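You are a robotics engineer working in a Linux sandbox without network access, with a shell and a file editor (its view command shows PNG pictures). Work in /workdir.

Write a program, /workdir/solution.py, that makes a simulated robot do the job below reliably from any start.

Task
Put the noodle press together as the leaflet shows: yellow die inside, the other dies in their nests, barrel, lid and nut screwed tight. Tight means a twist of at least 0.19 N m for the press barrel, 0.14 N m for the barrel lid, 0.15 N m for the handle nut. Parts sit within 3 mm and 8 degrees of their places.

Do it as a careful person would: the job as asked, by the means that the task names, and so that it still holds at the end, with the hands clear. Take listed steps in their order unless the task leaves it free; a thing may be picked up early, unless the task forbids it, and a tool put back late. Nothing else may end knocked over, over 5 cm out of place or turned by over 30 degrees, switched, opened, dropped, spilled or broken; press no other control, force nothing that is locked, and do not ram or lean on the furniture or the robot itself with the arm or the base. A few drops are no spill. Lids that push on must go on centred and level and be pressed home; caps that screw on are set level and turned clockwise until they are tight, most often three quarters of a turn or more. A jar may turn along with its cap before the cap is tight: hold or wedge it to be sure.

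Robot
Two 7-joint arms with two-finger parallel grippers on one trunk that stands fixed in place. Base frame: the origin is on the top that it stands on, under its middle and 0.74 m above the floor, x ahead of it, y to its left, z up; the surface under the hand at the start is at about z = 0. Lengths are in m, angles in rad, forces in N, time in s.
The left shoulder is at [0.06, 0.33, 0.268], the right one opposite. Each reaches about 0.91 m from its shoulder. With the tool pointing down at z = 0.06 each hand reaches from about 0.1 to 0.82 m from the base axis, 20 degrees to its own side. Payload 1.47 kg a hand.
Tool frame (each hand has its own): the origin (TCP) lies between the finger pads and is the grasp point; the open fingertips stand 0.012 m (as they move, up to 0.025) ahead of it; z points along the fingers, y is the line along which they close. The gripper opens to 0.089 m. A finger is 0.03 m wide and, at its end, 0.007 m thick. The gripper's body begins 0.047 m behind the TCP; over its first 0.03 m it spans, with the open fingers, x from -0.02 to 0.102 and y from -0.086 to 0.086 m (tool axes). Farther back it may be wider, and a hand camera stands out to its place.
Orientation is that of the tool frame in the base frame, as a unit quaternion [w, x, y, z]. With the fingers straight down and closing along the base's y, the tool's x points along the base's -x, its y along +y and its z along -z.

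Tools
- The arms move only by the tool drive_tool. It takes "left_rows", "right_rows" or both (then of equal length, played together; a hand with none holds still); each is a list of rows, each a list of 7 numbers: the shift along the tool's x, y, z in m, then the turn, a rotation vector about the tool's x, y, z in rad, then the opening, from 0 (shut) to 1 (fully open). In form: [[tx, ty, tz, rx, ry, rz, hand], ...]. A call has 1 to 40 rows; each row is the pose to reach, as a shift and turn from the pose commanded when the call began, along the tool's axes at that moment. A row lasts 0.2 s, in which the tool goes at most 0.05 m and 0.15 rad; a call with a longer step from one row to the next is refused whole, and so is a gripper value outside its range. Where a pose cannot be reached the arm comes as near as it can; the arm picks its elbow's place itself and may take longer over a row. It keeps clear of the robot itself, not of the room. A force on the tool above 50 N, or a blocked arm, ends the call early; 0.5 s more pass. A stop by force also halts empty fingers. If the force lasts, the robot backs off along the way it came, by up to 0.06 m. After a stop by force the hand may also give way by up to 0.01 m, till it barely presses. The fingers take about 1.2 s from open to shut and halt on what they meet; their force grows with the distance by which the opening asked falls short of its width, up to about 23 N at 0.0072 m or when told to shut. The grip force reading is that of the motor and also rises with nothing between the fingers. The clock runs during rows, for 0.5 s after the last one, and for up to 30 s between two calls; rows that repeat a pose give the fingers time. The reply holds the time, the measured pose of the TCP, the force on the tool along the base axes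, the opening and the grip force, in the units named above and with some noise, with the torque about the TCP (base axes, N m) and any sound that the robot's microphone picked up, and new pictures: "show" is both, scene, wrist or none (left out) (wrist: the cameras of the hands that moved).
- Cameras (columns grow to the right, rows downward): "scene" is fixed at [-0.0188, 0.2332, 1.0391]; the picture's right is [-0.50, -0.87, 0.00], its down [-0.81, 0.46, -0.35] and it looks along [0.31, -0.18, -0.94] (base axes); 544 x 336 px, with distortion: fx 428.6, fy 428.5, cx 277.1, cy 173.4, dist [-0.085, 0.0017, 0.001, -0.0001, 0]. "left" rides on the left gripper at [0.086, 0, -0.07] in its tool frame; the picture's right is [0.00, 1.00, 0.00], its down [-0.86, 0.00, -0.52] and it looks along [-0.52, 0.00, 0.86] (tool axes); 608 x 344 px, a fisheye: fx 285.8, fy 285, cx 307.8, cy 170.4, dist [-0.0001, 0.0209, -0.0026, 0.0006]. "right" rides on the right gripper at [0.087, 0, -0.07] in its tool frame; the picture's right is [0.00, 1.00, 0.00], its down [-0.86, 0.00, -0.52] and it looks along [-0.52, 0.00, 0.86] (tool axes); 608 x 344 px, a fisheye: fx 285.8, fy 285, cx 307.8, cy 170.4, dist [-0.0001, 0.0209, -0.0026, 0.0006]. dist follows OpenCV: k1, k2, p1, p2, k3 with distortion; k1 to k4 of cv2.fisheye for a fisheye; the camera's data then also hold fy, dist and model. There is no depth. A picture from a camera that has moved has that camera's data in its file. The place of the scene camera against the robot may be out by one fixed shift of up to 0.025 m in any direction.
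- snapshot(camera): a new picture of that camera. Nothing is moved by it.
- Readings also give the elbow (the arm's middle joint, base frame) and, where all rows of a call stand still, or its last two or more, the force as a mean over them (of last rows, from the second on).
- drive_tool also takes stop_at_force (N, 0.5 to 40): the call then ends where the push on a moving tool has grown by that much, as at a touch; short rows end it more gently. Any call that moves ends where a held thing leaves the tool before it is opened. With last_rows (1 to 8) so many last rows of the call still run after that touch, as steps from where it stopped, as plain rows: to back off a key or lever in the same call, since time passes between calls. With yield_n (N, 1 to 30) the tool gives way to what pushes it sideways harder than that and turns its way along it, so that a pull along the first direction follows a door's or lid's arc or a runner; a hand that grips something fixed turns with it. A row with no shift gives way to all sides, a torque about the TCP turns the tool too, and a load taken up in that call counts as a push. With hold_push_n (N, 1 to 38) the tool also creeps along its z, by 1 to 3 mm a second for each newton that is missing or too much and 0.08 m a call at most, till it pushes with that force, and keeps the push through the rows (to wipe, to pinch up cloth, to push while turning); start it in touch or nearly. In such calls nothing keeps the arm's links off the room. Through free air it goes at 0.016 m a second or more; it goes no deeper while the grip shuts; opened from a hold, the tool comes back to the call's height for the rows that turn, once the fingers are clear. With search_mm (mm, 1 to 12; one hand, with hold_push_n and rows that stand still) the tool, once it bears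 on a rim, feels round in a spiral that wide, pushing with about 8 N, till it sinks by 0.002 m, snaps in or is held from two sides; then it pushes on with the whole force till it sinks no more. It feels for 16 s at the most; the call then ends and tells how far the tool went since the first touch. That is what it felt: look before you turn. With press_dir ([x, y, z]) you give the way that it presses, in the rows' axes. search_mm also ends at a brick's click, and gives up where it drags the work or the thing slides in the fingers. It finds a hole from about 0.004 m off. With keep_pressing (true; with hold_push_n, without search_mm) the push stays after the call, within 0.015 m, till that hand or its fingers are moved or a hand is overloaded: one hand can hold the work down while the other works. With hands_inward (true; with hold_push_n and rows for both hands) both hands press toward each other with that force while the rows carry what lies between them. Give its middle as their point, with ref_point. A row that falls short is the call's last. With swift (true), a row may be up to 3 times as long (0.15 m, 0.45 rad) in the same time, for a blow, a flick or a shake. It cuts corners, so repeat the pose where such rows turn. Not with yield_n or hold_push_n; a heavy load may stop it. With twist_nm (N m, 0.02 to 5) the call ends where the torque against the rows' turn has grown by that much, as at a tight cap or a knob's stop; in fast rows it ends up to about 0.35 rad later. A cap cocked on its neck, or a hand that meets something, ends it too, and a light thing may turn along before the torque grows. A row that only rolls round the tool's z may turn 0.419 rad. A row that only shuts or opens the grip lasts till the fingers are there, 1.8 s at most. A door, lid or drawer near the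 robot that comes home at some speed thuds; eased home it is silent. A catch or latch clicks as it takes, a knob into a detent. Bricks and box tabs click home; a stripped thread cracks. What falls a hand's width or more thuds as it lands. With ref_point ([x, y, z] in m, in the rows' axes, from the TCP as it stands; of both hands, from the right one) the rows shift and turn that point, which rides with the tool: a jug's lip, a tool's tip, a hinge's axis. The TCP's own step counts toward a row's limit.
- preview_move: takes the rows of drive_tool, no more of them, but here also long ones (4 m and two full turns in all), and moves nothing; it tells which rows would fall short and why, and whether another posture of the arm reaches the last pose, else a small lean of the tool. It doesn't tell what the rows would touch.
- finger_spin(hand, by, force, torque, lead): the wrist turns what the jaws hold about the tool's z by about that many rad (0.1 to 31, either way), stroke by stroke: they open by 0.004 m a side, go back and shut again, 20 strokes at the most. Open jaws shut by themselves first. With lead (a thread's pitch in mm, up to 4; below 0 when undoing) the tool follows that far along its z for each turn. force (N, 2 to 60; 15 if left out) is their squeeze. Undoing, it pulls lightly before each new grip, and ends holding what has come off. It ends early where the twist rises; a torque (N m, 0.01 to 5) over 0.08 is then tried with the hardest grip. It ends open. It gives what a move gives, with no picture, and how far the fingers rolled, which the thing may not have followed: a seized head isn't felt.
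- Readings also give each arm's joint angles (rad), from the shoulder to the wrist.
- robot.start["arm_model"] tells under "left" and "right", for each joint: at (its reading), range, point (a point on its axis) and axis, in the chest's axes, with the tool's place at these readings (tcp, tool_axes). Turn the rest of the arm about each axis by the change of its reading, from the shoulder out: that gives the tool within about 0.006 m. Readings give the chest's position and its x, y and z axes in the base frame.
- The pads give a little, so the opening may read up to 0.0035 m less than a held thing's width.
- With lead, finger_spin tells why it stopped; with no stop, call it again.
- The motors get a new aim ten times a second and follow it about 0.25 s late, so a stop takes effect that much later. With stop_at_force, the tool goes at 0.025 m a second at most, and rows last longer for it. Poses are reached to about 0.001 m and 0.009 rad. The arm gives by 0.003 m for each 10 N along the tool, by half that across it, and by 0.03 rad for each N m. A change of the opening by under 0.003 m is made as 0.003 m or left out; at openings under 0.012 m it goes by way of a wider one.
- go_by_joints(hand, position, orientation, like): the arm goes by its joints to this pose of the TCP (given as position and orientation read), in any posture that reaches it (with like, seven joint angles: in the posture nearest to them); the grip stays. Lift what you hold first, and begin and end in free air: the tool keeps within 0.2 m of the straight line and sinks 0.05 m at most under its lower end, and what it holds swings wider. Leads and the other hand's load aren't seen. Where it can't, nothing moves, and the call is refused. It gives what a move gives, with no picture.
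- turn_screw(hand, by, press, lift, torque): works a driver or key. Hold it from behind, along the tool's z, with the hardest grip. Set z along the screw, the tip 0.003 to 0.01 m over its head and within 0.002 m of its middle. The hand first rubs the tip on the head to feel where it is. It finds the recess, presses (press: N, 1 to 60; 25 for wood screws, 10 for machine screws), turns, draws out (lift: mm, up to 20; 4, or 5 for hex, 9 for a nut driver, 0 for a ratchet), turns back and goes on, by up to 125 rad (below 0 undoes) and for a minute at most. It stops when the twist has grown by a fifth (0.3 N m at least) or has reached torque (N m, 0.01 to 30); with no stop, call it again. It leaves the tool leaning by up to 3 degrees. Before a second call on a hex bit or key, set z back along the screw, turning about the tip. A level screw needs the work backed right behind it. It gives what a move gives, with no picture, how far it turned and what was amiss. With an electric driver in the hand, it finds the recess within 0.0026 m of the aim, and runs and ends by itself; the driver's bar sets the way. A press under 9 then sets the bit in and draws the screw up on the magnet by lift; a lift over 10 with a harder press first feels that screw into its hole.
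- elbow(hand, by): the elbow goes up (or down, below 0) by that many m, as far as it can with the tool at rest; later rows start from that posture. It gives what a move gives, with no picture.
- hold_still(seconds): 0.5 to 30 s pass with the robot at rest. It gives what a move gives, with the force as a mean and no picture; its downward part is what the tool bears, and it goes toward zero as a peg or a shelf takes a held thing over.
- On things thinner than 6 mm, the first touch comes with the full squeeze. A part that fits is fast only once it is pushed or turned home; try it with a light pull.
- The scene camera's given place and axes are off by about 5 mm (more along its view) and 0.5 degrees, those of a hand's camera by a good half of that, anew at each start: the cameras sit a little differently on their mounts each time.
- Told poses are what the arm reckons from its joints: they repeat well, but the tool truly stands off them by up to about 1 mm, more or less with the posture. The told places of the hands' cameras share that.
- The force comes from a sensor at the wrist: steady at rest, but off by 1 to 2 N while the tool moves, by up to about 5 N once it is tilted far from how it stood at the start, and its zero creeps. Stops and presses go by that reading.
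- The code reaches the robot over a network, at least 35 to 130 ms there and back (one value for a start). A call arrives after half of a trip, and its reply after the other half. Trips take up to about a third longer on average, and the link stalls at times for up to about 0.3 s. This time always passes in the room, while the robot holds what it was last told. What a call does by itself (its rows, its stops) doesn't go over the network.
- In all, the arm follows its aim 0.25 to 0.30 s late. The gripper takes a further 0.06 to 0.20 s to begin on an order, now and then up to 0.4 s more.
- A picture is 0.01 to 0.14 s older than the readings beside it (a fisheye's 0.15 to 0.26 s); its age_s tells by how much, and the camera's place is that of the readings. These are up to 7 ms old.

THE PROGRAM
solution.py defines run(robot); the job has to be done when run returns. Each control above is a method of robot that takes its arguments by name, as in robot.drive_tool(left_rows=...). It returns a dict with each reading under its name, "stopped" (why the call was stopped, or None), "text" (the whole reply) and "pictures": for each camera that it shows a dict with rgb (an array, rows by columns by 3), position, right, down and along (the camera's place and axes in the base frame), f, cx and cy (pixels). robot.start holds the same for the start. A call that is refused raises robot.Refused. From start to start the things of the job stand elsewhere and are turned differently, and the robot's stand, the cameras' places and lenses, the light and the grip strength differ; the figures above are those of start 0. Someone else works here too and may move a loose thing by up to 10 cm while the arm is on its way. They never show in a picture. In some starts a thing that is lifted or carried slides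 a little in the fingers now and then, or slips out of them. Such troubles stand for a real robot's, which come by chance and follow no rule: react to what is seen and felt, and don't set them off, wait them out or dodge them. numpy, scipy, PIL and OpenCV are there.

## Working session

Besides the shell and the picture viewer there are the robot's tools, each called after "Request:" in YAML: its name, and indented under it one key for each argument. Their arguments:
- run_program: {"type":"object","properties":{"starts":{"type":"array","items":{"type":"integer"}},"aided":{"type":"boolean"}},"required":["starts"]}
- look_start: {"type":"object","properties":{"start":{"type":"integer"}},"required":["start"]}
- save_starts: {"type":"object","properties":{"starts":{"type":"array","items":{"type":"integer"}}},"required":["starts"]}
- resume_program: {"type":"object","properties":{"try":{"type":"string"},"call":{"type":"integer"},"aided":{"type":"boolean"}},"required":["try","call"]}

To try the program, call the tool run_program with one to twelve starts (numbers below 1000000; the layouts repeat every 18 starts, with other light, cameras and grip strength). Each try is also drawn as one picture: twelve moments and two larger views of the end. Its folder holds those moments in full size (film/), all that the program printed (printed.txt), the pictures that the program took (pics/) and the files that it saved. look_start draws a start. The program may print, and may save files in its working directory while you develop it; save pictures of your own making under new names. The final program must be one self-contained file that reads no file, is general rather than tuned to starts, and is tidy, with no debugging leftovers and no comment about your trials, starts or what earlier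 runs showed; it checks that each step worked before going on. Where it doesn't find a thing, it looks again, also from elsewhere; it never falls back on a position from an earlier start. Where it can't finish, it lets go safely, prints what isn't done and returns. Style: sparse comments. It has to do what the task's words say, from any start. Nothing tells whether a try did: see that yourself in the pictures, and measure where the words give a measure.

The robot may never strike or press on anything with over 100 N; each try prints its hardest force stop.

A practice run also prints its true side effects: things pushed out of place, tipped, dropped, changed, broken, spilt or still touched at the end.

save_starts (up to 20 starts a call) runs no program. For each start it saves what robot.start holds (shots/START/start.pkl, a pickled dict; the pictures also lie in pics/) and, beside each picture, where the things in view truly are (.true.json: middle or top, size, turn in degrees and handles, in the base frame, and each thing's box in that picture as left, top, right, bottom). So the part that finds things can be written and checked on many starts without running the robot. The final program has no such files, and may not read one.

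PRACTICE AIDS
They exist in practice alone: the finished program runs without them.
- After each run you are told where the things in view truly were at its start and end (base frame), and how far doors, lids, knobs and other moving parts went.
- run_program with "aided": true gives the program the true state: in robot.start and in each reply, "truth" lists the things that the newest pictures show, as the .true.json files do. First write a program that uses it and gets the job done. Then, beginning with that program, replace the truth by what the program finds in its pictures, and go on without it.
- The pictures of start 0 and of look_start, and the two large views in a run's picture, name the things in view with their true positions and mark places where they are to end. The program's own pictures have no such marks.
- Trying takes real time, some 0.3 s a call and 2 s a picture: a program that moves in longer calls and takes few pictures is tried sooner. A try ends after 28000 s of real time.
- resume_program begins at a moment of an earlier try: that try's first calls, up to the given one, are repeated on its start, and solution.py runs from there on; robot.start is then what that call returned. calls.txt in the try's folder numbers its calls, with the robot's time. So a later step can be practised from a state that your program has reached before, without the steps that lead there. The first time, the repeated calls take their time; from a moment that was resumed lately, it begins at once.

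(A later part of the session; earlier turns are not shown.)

```bash
cd /workdir; ls; wc -l src/*.py; cat mk.sh
```

```text
__pycache__
base.py
dev
exp.py
explib.py
gather.py
gather2.py
kin0.py
layouts.py
lg.sh
mk.sh
pics
rs.sh
runs
sheet.py
shots
sl.sh
solution.py
src
start0
tmp
vis0.py
  187 src/a_geom.py
  154 src/b_arm.py
  240 src/c_vision.py
  282 src/c_wfind.py
  286 src/d_rig.py
  183 src/e_scene.py
  540 src/f_job.py
   34 src/z_dev.py
 1906 total
#!/bin/bash
# mk.sh: final build; mk.sh FILE...: dev build with the given extra files
cd /workdir
if [ $# = 0 ]; then cat src/[a-y]_*.py > solution.py; else cat src/[a-y]_*.py src/z_dev.py "$@" > solution.py; fi
python -m py_compile solution.py
```

```bash
cd /workdir; cat src/a_geom.py
```

```text
"""Put the noodle press together with two arms, guided by the hand cameras and by touch."""
import itertools

import cv2
import numpy as np
from scipy.optimize import linear_sum_assignment
from scipy.sparse.csgraph import dijkstra
from scipy.spatial import Delaunay
from scipy.spatial.transform import Rotation

PI = np.pi
HANDS = ("left", "right")


class Trouble(Exception):
    """A step did not work."""


# ---------------------------------------------------------------- poses (4 x 4 matrices)

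def pose(x=0.0, y=0.0, z=0.0, yaw=0.0, pitch=0.0, roll=0.0):
    T = np.eye(4)
    T[:3, :3] = Rotation.from_euler("ZYX", [yaw, pitch, roll]).as_matrix()
    T[:3, 3] = x, y, z
    return T


def from_vector(v):
    T = np.eye(4)
    T[:3, :3] = Rotation.from_rotvec(v[3:]).as_matrix()
    T[:3, 3] = v[:3]
    return T


def to_vector(T):
    return np.r_[T[:3, 3], Rotation.from_matrix(T[:3, :3]).as_rotvec()]


def inverse(T):
    return np.linalg.inv(T)


def carry(T, points):
    return points @ np.swapaxes(T[..., :3, :3], -1, -2) + T[..., None, :3, 3]


def shifted(T, shift):
    T = T.copy()
    T[..., :3, 3] += shift
    return T


def raised(T, height):
    return shifted(T, (0, 0, height))


def downward(point, heading, lean=0.0):
    """Tool pointing down with its camera looking along `heading`; lean tips the fingers back."""
    return pose(*point, heading) @ np.diag([-1.0, 1, -1, 1]) @ pose(pitch=lean)


def yaw_of(T):
    return np.arctan2(T[1, 0], T[0, 0])


def tilt_of(T):
    return np.arccos(np.clip(T[2, 2], -1, 1))


def levelled(T):
    return pose(*T[:2, 3], 0, yaw_of(T))


def wrap(angle, period=2 * PI):
    return (angle + period / 2) % period - period / 2


def aligned(T, like, period):
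    """T turned about its own z by whole periods (with 0, freely), as near as it gets to `like`."""
    turn = yaw_of(inverse(T) @ like)
    return T @ pose(yaw=turn - wrap(turn, period) if period else turn)


def norm(v):
    return np.sqrt((np.asarray(v) ** 2).sum(-1))


def turns(count):
    return np.arange(count) * 2 * PI / count


def ring(count):
    return np.c_[np.cos(turns(count)), np.sin(turns(count))].round(9)


# ---------------------------------------------------------------- shapes

class Solid:
    """A box, or with a radius a cylinder or tube about its z."""

    def __init__(self, frame, half, radius=0.0, bore=0.0):
        self.frame, self.half, self.radius, self.bore = frame, np.array(half), radius, bore

    def moved(self, T):
        return Solid(T @ self.frame, self.half, self.radius, self.bore)

    def corners(self):
        rim = self.radius * ring(16) + np.sign(ring(16)) * self.half[:2]
        return carry(self.frame, np.array([(x, y, side * self.half[2]) for x, y in rim for side in (-1, 1)]))

    def balls(self, spacing=0.014):
        """Spheres (x, y, z, r) that fill the solid."""
        half = self.half + (self.radius, self.radius, 0)
        r = half.min()
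        counts = np.ceil(2 * (half - r) / max(spacing, r) - 1e-6).astype(int) + 1
        grid = np.array(list(itertools.product(*map(np.linspace, r - half, half - r, counts))))
        if self.radius:
            grid[:, :2] *= np.minimum(1, (self.radius - r) / (norm(grid[:, :2]) + 1e-9))[:, None]
        return np.c_[carry(self.frame, grid), np.full(len(grid), r)]


def box(x, y, z):
    """From (low, high) along each axis, in mm; a lone number stands for plus and minus."""
    low, high = np.array([(-a, a) if np.isscalar(a) else a for a in (x, y, z)]).T / 1000
    return Solid(pose(*(low + high) / 2), (high - low) / 2)


def disc(radius, low, high, bore=0.0, x=0.0, y=0.0):
    """In mm."""
    return Solid(pose(x / 1000, y / 1000, (low + high) / 2000), (0, 0, (high - low) / 2000), radius / 1000, bore / 1000)


def placed(shape, T):
    return [solid.moved(T) for solid in shape]


def hull_of(shape):
    return np.vstack([np.zeros(3)] + [solid.corners() for solid in shape])


def balls_of(shape):
    return np.vstack([solid.balls() for solid in shape])


def distance(solids, points):
    """From each point to the nearest solid; below zero inside one."""
    flat = points.reshape(-1, 3)
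    nearest = np.full(len(flat), np.inf)
    for solid in solids:
        out = np.abs((flat - solid.frame[:3, 3]) @ solid.frame[:3, :3]) - solid.half
        side = np.hypot(out[:, 0], out[:, 1]) - solid.radius if solid.radius else out[:, :2].max(1)
        gap = np.hypot(np.maximum(side, 0), np.maximum(out[:, 2], 0)) + np.minimum(np.maximum(side, out[:, 2]), 0)
        nearest = np.minimum(nearest, gap)
    return nearest.reshape(points.shape[:-1])


# Each thing has its origin in the middle of its foot, and z up as it stands in the press.
DIES = ("green die", "orange die", "blue die", "yellow die")
RING_Y, NEST_Y, NEST_PITCH = 37.0, -48.0, 65.5
BOARD = pose(0, -0.095, 0, roll=np.radians(62))
SHAPES = {
    "stand": [box(101.8, 84.8, (0, 10)), disc(41, 69.3, 70, 25.6, y=RING_Y)]
    + [box(x, (RING_Y - 11.2, RING_Y + 11.2), (69.3, 70)) for x in ((-72.4, -39), (39, 72.4))]
    + [disc(7.5, 10, 69.3, x=x, y=RING_Y) for x in (-62, 62)]
    + [disc(2.5, 70, 78.7, x=x, y=RING_Y + y) for x in (-36, 36) for y in (-11, 11)],
    **{name: [disc(25.5, 0.8, 8.2)] for name in DIES},
    "holder": [disc(29.45, 6.5, 29.7, 26.55), disc(25, 0, 8, 19.5)]
    + [box(x, 6, (6.5, 13)) for x in ((-40, -29), (29, 40))],
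    "rest": [box(35.5, 35.5, (0, 2))] + [box(x, 35, (2, 14)) for x in ((-14, -8.2), (8.2, 14))],
    "gasket": [disc(25.7, 0.5, 4.5, 22.8)],
    "barrel": [disc(25.5, 0, 10.5), disc(27.4, 10.5, 43.3), disc(25.5, 43.3, 69.5), disc(25.5, 69.5, 80),
               disc(22.5, 0, 80)],
    "plunger": [disc(22.2, 0.5, 9.7), disc(6, 9.7, 104.3), box(4, 4, (104.3, 121)), disc(3, 121, 131.5)],
    "lid": [disc(29.1, 0.4, 17.5, 26.3), disc(28.6, 14, 17.9, 6.3)],
    "buffer ring": [disc(13.95, 1, 11, 6.5)],
    "handle": [box(59.8, 12, (0, 16)), box(4.5, 4.5, (16, 16.01))],
    "nut": [disc(12.6, 0.7, 16.3)],
    "leaflet": placed([box(210, (0, 297), (-1, 0))], BOARD),
}
HOLES = {
    "green die": list(itertools.product((-9, -3, 3, 9), range(-12, 13, 6))),
    "orange die": 12 * ring(7),
    "blue die": list(itertools.product(range(-12, 13, 4), (-9, 0, 9))),
    "yellow die": np.vstack([5 * k * ring(6 * k) for k in (1, 2, 3)]),
}
BEHIND_LEAFLET = [box(3000, (97, 3000), (-800, 2000)), box(210, (-90, 97), (0, 8)), box(210, (-45, 97), (0, 90)),
                  box(210, (0, 97), (0, 175))]
```

```bash
cd /workdir; sed -n 1,420p src/f_job.py
```

```text
# ---------------------------------------------------------------- the parts

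class Part:
    """Given in mm: its width between the pads and the height of the fingertips over its foot, then the height of its
    foot where it meets the press, where lowering it ends, and where it belongs. A thread has a lead and a twist (N m)
    to reach. `shows` is the least score of a sighting in its place."""

    def __init__(self, name, width, tips, entry, stop, home, place=(0, RING_Y), period=0.0, lead=0, twist=0.0,
                 headings=turns(16), aside=0.0, spare=14.0, squeeze=8.0, play=6.0, shows=0.2):
        self.name, self.shape, self.place = name, SHAPES[name], np.array(place) / 1000
        self.period, self.lead, self.twist, self.headings, self.shows = period, lead, twist, headings, shows
        self.width, self.tips, self.entry, self.stop, self.home = np.array([width, tips, entry, stop, home]) / 1000
        self.aside, self.play, self.open, self.shut = np.array([aside, play, width + spare, width - squeeze]) / 1000
        self.length, self.radius = flip(name)[2, 3], norm(hull_of(self.shape)[:, :2]).max()

    def like(self, T, model):
        """T, turned as near to the model as leaves the outline the same."""
        return aligned(T, model, 0 if self.name in DIES else self.period)

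    def grips(self, T, leans):
        """Poses in the hand that it may get when it is taken from T."""
        reach, on_its_side = reach_of_tips(self.width), abs(T[2, 2]) < 0.7
        if on_its_side:
            heading, depth = np.arctan2(T[1, 2], T[0, 2]), min(self.length / 3, 0.014)
            places = (0.045, 0.07, 0.095) if self is PLUNGER else (self.length / 2,)
            tools = [downward(T[:3, 3] + along * T[:3, 2], heading + turn, lean) @ pose(z=depth - reach)
                     for turn in (0, PI) for lean in leans for along in places]
        else:
            foot = T if T[2, 2] > 0 else T @ flip(self.name)
            tips = self.tips if T[2, 2] > 0 else min(self.tips, self.length / 2 - 0.002)
            tools = [foot @ downward((0, 0, tips), heading, lean) @ pose(0.013 * np.sign(lean), aside, -reach)
                     for heading in self.headings for aside in {self.aside, -self.aside}
                     for lean in ([0] if self.aside else leans)]
        fingers = placed(finger_shape(self.width + 0.008), pose(z=reach - reach_of_tips(self.width + 0.008)))
        too_low = np.maximum(0.002 * on_its_side - carry(np.array(tools), hull_of(fingers))[..., 2].min(1), 0)
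        grips = inverse(shifted(np.array(tools), np.outer(too_low, (0, 0, 1)))) @ T
        balls = balls_of(fingers)
        astride = (distance(self.shape, carry(inverse(grips), balls[:, :3])) > balls[:, 3] - 0.002).all(1)
        return grips[(astride | bool(self.aside)) & ((too_low < 0.002) | on_its_side)]


PARTS = [
    Part("green die", 50.8, 3, 16, 12.5, 10, (-NEST_PITCH, NEST_Y), period=PI, play=2),
    Part("orange die", 50.8, 3, 16, 12.5, 10, (0, NEST_Y), period=2 * PI / 7, play=2),
    Part("blue die", 50.8, 3, 16, 12.5, 10, (NEST_PITCH, NEST_Y), period=PI, play=2),
    Part("holder", 58.8, 17, 73, 64, 64, period=PI, play=4),
    Part("yellow die", 50.8, 3, 94, 91, 72, period=PI / 3, play=2, shows=0.1),
    Part("gasket", 8.4, 0, 94, 94, 81, aside=21.1, spare=7.6, squeeze=8.4, shows=0.1),
    Part("barrel", 50.8, 48, 94, 94, 86, lead=3, twist=0.33, spare=24),
    Part("plunger", 12, 95, 166, 81, 81, spare=28),
    Part("lid", 58, 7, 213, 161, 153, lead=3, twist=0.3, spare=18, play=4, shows=0.31),
    Part("buffer ring", 28, 3, 213, 186, 171, squeeze=6, play=17),
    Part("handle", 24, 3, 213, 187, 187, period=PI, headings=(0, PI), shows=0.16),
    Part("nut", 25.6, 4, 213, 209, 203, lead=1, twist=0.22, spare=18, play=3),
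]
HOLDER, GASKET, BARREL, PLUNGER, HANDLE, NUT = (PARTS[k] for k in (3, 5, 6, 7, 10, 11))
LEANS = np.radians([0, 22, -22, 40, -37, 52, -50, 60])
STROKE = 5 * PI / 8
NO_PLAN = np.inf, None, None, None


def best_of(spots):
    """The best spot for each hand and goal, in order."""
    best = {}
    for spot in sorted(spots, key=lambda s: s.cost):
        best.setdefault((spot.hand, spot.index), spot)
    return list(best.values())


def cheapest(*plans):
    return min(plans, key=lambda plan: plan[0])


def lean_of(T):
    """How far z is from pointing down."""
    return PI - tilt_of(T)


def way_back(tools):
    return np.array([0, 0, 0.15]) - 0.1 * tools[..., :3, 2] * (1, 1, 0)


# ---------------------------------------------------------------- taking things from the table

class Fetcher(Scene):
    """Picks parts up and puts them down."""

    def __init__(self, robot):
        super().__init__(robot)
        self.doubts = []

    def picks(self, part, T, leans):
        """Spots from which to take the part at T, each with the grip that it gives; grips from its top cost least."""
        grips = part.grips(T, leans)
        if not len(grips):
            return []
        tools = T @ inverse(grips)
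        costs = np.array([lean_of(grip) if tilt_of(T) < 0.7 else 3 * max(lean_of(grip) - 0.9, 0) for grip in grips])
        costs += 15 * norm(grips[:, :3, 3]) * (tilt_of(T) > 0.7 and part is PLUNGER)
        load = load_of(part.open) - (0, 0, 0.004 * (part is GASKET), 0)
        spots = best_of(s for hand in HANDS for s in self.spots(hand, tools, way_back(tools), load, [part.name], costs))
        return [(spot, grips[spot.index]) for spot in spots]

    def rests(self, part, hand, grip, point):
        """Spots that set the part down at a point of the table; upright costs least."""
        ways = (settled(part.name, downward((0, 0, 0), 0, lean) @ grip) for lean in (-0.5, 0.5))
        ways = {round(tilt_of(T) / (PI / 2)): T for T in ways}
        if part is HOLDER and 1 in ways:
            # It cannot stand on a lug; set down past its balance, it drops the right way up.
            ways[1] = grounded(part.name, tipped(ways[1], 0.32))
        tools = np.array([pose(*point, 0.006, yaw) @ T @ inverse(grip) for T in ways.values() for yaw in turns(16)])
        costs = 4.0 * np.repeat(list(ways), 16)
        return self.spots(hand, tools, way_back(tools), load_of(part.open), [part.name], costs)

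    def doubt(self, message, times):
        """A poor sight ends the attempt, but only so many times in a step."""
        if self.doubts.count(message) < times:
            self.doubts.append(message)
            raise Trouble(message)

    def sight(self, hand, part):
        """Look at a part that lies under the hand."""
        views = [self.look(hand)]
        T, support = best_fit(part.shape, [self.things[part.name]], views, ON_TABLE, self.solids([part.name]))
        if support < PLAIN_SIGHT:
            self.doubt(f"the {part.name} is not where it was", 2)
        else:
            self.things[part.name] = patterned(part.name, T, views)
            if part.name in self.handled and abs(T[2, 2]) > 0.7 and not right_way_up(part.name, T, views):
                self.doubt(f"the {part.name} lies the other way up", 2)
        return self.things[part.name]

    def pick(self, part, spot, grip):
        hand, planned = spot.hand, self.things[part.name]
        self.withdraw(hand)
        self.jaws(hand, part.open)
        self.go(spot)
        self.tried.append(middle_of(part.name, planned))
        T = self.sight(hand, part)
        goal = part.like(T, planned) @ inverse(grip)
        above = heights_of(part.name, T).max() + 0.05 - goal[2, 3]
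        self.line(hand, shifted(goal, spot.back * above / spot.back[2]), touch=10)
        T = self.sight(hand, part)
        goal = part.like(T, planned) @ inverse(grip)
        if part.tips:
            self.line(hand, goal, 0.005, touch=8)
        else:
            self.line(hand, raised(goal, -0.003), 0.003, touch=2.5)
        if self.tool(hand)[2, 3] > goal[2, 3] + 0.003:
            raise Trouble(f"the fingers met something on the way to the {part.name}")
        excess = self.jaws(hand, part.shut) - part.width
        if not -min(part.width / 6, 0.004) < excess < 0.005:
            raise Trouble(f"the fingers did not close on the {part.name}")
        # Only the knurled half, which belongs at the bottom, is this wide.
        if part is BARREL and tilt_of(T) < 0.1 and excess > 0.002:
            T = T @ flip(part.name)
        self.handled.add(part.name)
        self.tried.clear()
        del self.things[part.name]
        centring = 0, (inverse(goal) @ self.tool(hand))[1, 3], 0
        self.held[hand] = part.name, shifted(inverse(self.tool(hand)) @ T, centring)
        self.withdraw(hand)

    def release(self, hand, part, T):
        self.held[hand], self.things[part.name] = None, T
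        self.jaws(hand, min(part.open, part.width + 0.008))

    def put_down(self, part, spot):
        hand, grip = spot.hand, self.held[spot.hand][1]
        self.go(spot)
        if self.line(hand, raised(spot.goal, 0.025), touch=10):
            raise Trouble(f"the {part.name} met something over the table")
        self.line(hand, raised(spot.goal, -0.012), 0.003, touch=4)
        T = self.tool(hand) @ grip
        self.release(hand, part, settled(part.name, T, middle_of(part.name, T)))
        self.jaws(hand, part.open)
        self.withdraw(hand)

    def begin_sweep(self, name, starts, ends, width, costs):
        """Go to the best start, beside or astride a part, from which the hand has room to go on to the matching end."""
        load, shifts = load_of(width), (starts - ends)[:, :3, 3]
        onward = {(hand, s.index): s.cost for hand in HANDS
                  for s in best_of(self.spots(hand, ends, shifts, load, [name], costs))}
        spots = [s for hand in HANDS for s in self.spots(hand, starts, way_back(starts), load)
                 if (hand, s.index) in onward]
        if not spots:
            return None
        spot = min(spots, key=lambda s: s.cost + onward[s.hand, s.index])
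        self.withdraw(spot.hand)
        self.jaws(spot.hand, width)
        self.go(spot)
        self.handled.add(name)
        if self.line(spot.hand, spot.goal, 0.005, touch=6):
            raise Trouble(f"the fingers met something beside the {name}")
        return spot

    def lay_flat(self):
        """Tip the handle, which stands on a narrow side, over a lower edge."""
        T, width = self.things["handle"], HANDLE.length
        foot = *middle_of("handle", T)[:2], heights_of("handle", T).min()
        frames = [pose(*foot, yaw_of(T) + turn) for turn in (0, PI)]
        tools = [downward((0, 0, 0.016 + reach_of_tips(width)), heading) for heading in (0, PI)]
        tipping = pose(y=-width / 2, z=0.003, roll=0.82) @ pose(y=width / 2)
        starts = np.array([frame @ tool for frame in frames for tool in tools])
        ends = np.array([frame @ tipping @ tool for frame in frames for tool in tools])
        spot = self.begin_sweep("handle", starts, ends, width + 0.014, 0.0)
        if spot:
            self.jaws(spot.hand, width - 0.008)
            for goal in (spot.goal, ends[spot.index]):
                self.line(spot.hand, raised(goal, 0.006), touch=10)
            self.line(spot.hand, raised(goal, -0.006), 0.002, touch=4)
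            self.line(spot.hand, raised(self.aim[spot.hand], -0.001))
            self.jaws(spot.hand, width + 0.008)
            self.line(spot.hand, self.aim[spot.hand] @ pose(z=-0.05))
            self.withdraw(spot.hand)
            self.things["handle"] = frames[spot.index // 2] @ pose(y=-width / 2 - HANDLE.width / 2)

    def nudge(self, part):
        """Push a part that no hand gets at towards the open, with the fingers shut."""
        T, others = self.things[part.name], self.solids([part.name]) + self.walls
        hull, balls, middle = carry(T, hull_of(part.shape)), balls_of(placed(part.shape, T)), middle_of(part.name, T)
        point = np.r_[middle[:2], hull[:, 2].min() + np.clip(np.ptp(hull[:, 2]) / 3, 0.003, 0.012)]
        places, pushes = np.array(self.free_places(part.name, middle, 0.04)).reshape(-1, 2), []
        for heading in turns(16):
            way = pose(yaw=heading)[:3, 0]
            room = (distance(others, balls[:, :3] + np.linspace(0, 0.06, 7)[:, None, None] * way) - balls[:, 3]).min(1)
            if room.min() > min(room[0], 0) - 0.003:
                cost = 30 * norm(places - (middle + 0.05 * way)[:2]).min(initial=1) + np.exp(-room[-1] / 0.02)
                for turn, lean in itertools.product(turns(4), (0, 0.6, -0.6)):
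                    tool = downward(point, heading + turn, lean) @ pose(0.013 * np.sign(lean), 0, -reach_of_tips(0))
                    behind = ((middle - hull) @ way).max() + 0.013 + 0.008 * abs(np.cos(turn))
                    start, end = shifted(tool, -behind * way), shifted(tool, 0.025 * way)
                    pushes.append((start, end, cost + abs(lean), 0.05 * way))
        if pushes:
            starts, ends, costs, moves = map(np.array, zip(*pushes))
            spot = self.begin_sweep(part.name, starts, ends, 0, costs)
            if spot:
                self.line(spot.hand, ends[spot.index], 0.004, touch=5)
                self.line(spot.hand, shifted(self.aim[spot.hand], -0.1 * moves[spot.index]))
                self.way_out[spot.hand] = self.aim[spot.hand][:3, 3] + spot.back
                self.things[part.name] = shifted(T, moves[spot.index])
                self.withdraw(spot.hand)


# ---------------------------------------------------------------- building the press

class Job(Fetcher):

    def __init__(self, robot):
        super().__init__(robot)
        self.handle_turn, self.done = 0.0, []

    def target(self, part, height):
        return self.things["stand"] @ pose(*part.place, height, self.handle_turn * (part is HANDLE))

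    def seats(self, part, hand, grip, others=None):
        """Spots that lower the part into its place."""
        T = self.target(part, part.stop + 0.006)
        yaws = turns(round(2 * PI / part.period) if part.period else 16)
        tools = np.array([T @ pose(yaw=yaw) @ inverse(grip) for yaw in yaws])
        if tools[0, 2, 2] > -0.98:
            return []
        back, sweep = (0, 0, max(part.entry + 0.035, 0.15) - part.stop), STROKE * bool(part.lead or part is HANDLE)
        return self.spots(hand, tools, back, load_of(part.open), [part.name], others=others, sweep=sweep)

    def plan(self, part, T):
        """The cheapest pick after which the same hand can lower the part into its place."""
        tried, best = set(), NO_PLAN
        for spot, grip in self.picks(part, T, [0]) if tilt_of(T) < 0.07 else []:
            key = spot.hand, spot.index if part.period else grip[1, 3] > 0.01
            if key not in tried and spot.cost < best[0] - 0.7:
                tried.add(key)
                for seat in self.seats(part, spot.hand, grip)[:1]:
                    best = cheapest(best, (spot.cost + seat.cost, spot, grip, None))
        return best

    def detour(self, part, T, picks):
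        """The cheapest way from one of these picks to a better place on the table, and on from there:
        its cost, the spot and grip to take the part, and the spot to set it down."""
        radius = part.radius if tilt_of(T) < 0.7 else max(part.radius, part.length / 2)
        picks = [pick for hand in HANDS for pick in [p for p in picks if p[0].hand == hand][:6]]
        best, next_pick = NO_PLAN, {}
        for number, point in enumerate(self.free_places(part.name, T[:3, 3], radius)[:12] if picks else []):
            if best[0] < min(spot.cost for spot, _ in picks) + 1.5 + number + 4 * (tilt_of(T) > 2.3):
                break
            later = 1 + min(self.plan(part, pose(*point))[0], 20)
            for spot, grip in picks:
                for rest in self.rests(part, spot.hand, grip, point) if later + spot.cost < best[0] else []:
                    cost, left = later + spot.cost + rest.cost, settled(part.name, rest.goal @ grip, point)
                    key = number, *left[:3, 2].round(1)
                    if cost < best[0] and tilt_of(left) > 0.7 and key not in next_pick:
                        next_pick[key] = min([s.cost for s, _ in self.picks(part, left, LEANS)] + [20])
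                    best = cheapest(best, (cost + next_pick.get(key, 0), spot, grip, rest))
        return best

    def fetch(self, part):
        """Get the part into a hand that can bring it to its place."""
        for _ in range(5):
            T = self.things[part.name]
            plan = self.plan(part, T)
            if plan[0] > 3:
                plan = cheapest(plan, self.detour(part, T, self.picks(part, T, LEANS)))
            _, spot, grip, rest = plan
            if not spot:
                if part is HANDLE and abs(T[2, 1]) > 0.9:
                    self.lay_flat()
                else:
                    self.nudge(part)
                break
            self.pick(part, spot, grip)
            if not rest:
                return spot.hand
            self.put_down(part, rest)
        raise Trouble(f"no hand gets at the {part.name}")

    def set_aside(self, hand, part):
        """Put down what the hand holds."""
        grip = self.held[hand][1]
        rest = self.detour(part, self.tool(hand) @ grip, [(Spot(hand, *[None] * 4, 0, 0), grip)])[3]
        if not rest:
            raise Trouble(f"there is no place to put the {part.name} down")
        self.put_down(part, rest)

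    def sight_press(self, views, part, blockers):
        """Correct the place of the press from views of where this part goes; tells whether it shows plainly."""
        T = self.target(part, part.entry)
        shape = placed(self.solids(set(self.things) - set(self.press) | {part.name}), inverse(T))
        seen, support = best_fit(shape, [T], views, (0.002, 0.002, 0, 0, 0, 0.01), blockers)
        self.press_lost = support < PLAIN_SIGHT
        if not self.press_lost:
            self.things.update({name: seen @ inverse(T) @ self.things[name] for name in self.press})
        return not self.press_lost

    def sight_grip(self, hand, part, view):
        """The pose of the part in a hand that points down; it may have slid, but not upward."""
        tool = self.tool(hand)
        held = tool @ self.held[hand][1]
        leeway = 0.0006, 0.0003, 0.002, 0.002, 0.003, 0.04
        T, support = best_fit(part.shape, [held], [view], leeway, axes=tool[:3, :3])
        if support < PLAIN_SIGHT:
            self.doubt(f"the {part.name} has slid in the fingers", 2)
        return raised(part.like(T, held), min((held - T)[2, 3], 0))

    def insert(self, hand, part):
        spots = self.seats(part, hand, self.held[hand][1])
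        if not spots:
            raise Trouble(f"the {hand} hand cannot bring the {part.name} to its place")
        self.go(spots[0])
        if self.line(hand, raised(spots[0].goal, part.entry + 0.03 - part.stop), touch=10):
            self.press_lost = True
            raise Trouble(f"the {part.name} met something over the press")
        view = self.look(hand)
        T = self.sight_grip(hand, part, view)
        if not self.sight_press([view], part, placed(part.shape, T)):
            self.doubt("the press is not where it was", 1)
        target = aligned(self.target(part, part.stop), T, part.period)
        goal = target @ inverse(pose(*T[:3, 3], yaw_of(T))) @ self.tool(hand)
        self.line(hand, raised(goal, part.entry - part.stop + 0.008), touch=8)
        for searches in itertools.count():
            self.line(hand, raised(goal, -0.004), 0.003, touch=4)
            high = self.tool(hand)[2, 3] - goal[2, 3]
            if high < part.play:
                break
            if searches > 2 * (part is HANDLE):
                raise Trouble(f"the {part.name} does not go in")
            if part is HANDLE and high < 0.02:
                self.find_square(hand)
            else:
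                self.drive(hand, np.zeros((2, 6)), hold_push_n=5, search_mm=3)
            goal[:2, 3] = self.tool(hand)[:2, 3]
        self.line(hand, raised(self.aim[hand], 0.001))
        self.release(hand, part, self.target(part, part.stop if part.lead else part.home))
        self.withdraw(hand)

    def find_square(self, hand):
        """Turn the handle a quarter round, pressing lightly, so that it drops on; then back, with the plunger."""
        before = self.aim[hand]
        self.drive(hand, np.outer(np.arange(1, 41), (0, 0, 0, 0, 0, 0.042)), hold_push_n=3)
        self.line(hand, shifted(before, self.tool(hand)[:3, 3] - before[:3, 3]))

    def seen_in_place(self, part, height, views):
        """The part's pose, if the views show it in its place with its foot at this height."""
        if views and self.sight_press(views, part, placed(part.shape, self.target(part, height))):
            target, blockers = self.target(part, height), self.solids([part.name])
            T, support = best_fit(part.shape, [target], views, (0.0015, 0.0015, 0, 0, 0, 0.04), blockers)
            score = support * np.sqrt(tint(part.name, T, views, blockers))
            if score > part.shows and norm((T - target)[:2, 3]) < 0.005:
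                self.things[part.name] = target
                if part.name not in self.press:
                    self.press.append(part.name)
                return T
        return None

    def check(self, hand, part, height):
        T = self.seen_in_place(part, height, [self.look(hand)])
        if T is None:
            if part.name in self.press:
                self.press.remove(part.name)
            raise Trouble(f"the {part.name} does not seem to sit in its place")
        return T

    def turners(self, part, hands=HANDS, others=None):
        grip = part.grips(np.eye(4), [0])[0]
        return best_of(spot for hand in hands for spot in self.seats(part, hand, grip, others))

    def holds(self, headings):
        """The best pair of spots: one hand takes an end of the handle, level and along a heading, the other the nut."""
        axis = self.target(HANDLE, HANDLE.home + 0.008)[:3, 3]
        tools = np.array([downward(axis, heading, -PI / 2) @ pose(z=-0.063) for heading in headings])
        costs = 0.3 * (np.abs(wrap(headings - yaw_of(self.things["stand"]), PI)) > 0.01)
        load, back, pairs = load_of(0.05), -0.04 * tools[:, :3, 2], []
        for hold in best_of(s for hand in HANDS for s in self.spots(hand, tools, back, load, ["handle", "nut"], costs)):
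            if len(pairs) < 4:
                others = self.body(hold.hand, hold.way, load)
                pairs += [(hold, turner) for turner in self.turners(NUT, [other(hold.hand)], others)[:1]]
        if not pairs:
            raise Trouble("no hand can hold the handle")
        return min(pairs, key=lambda pair: pair[0].cost + pair[1].cost)
```

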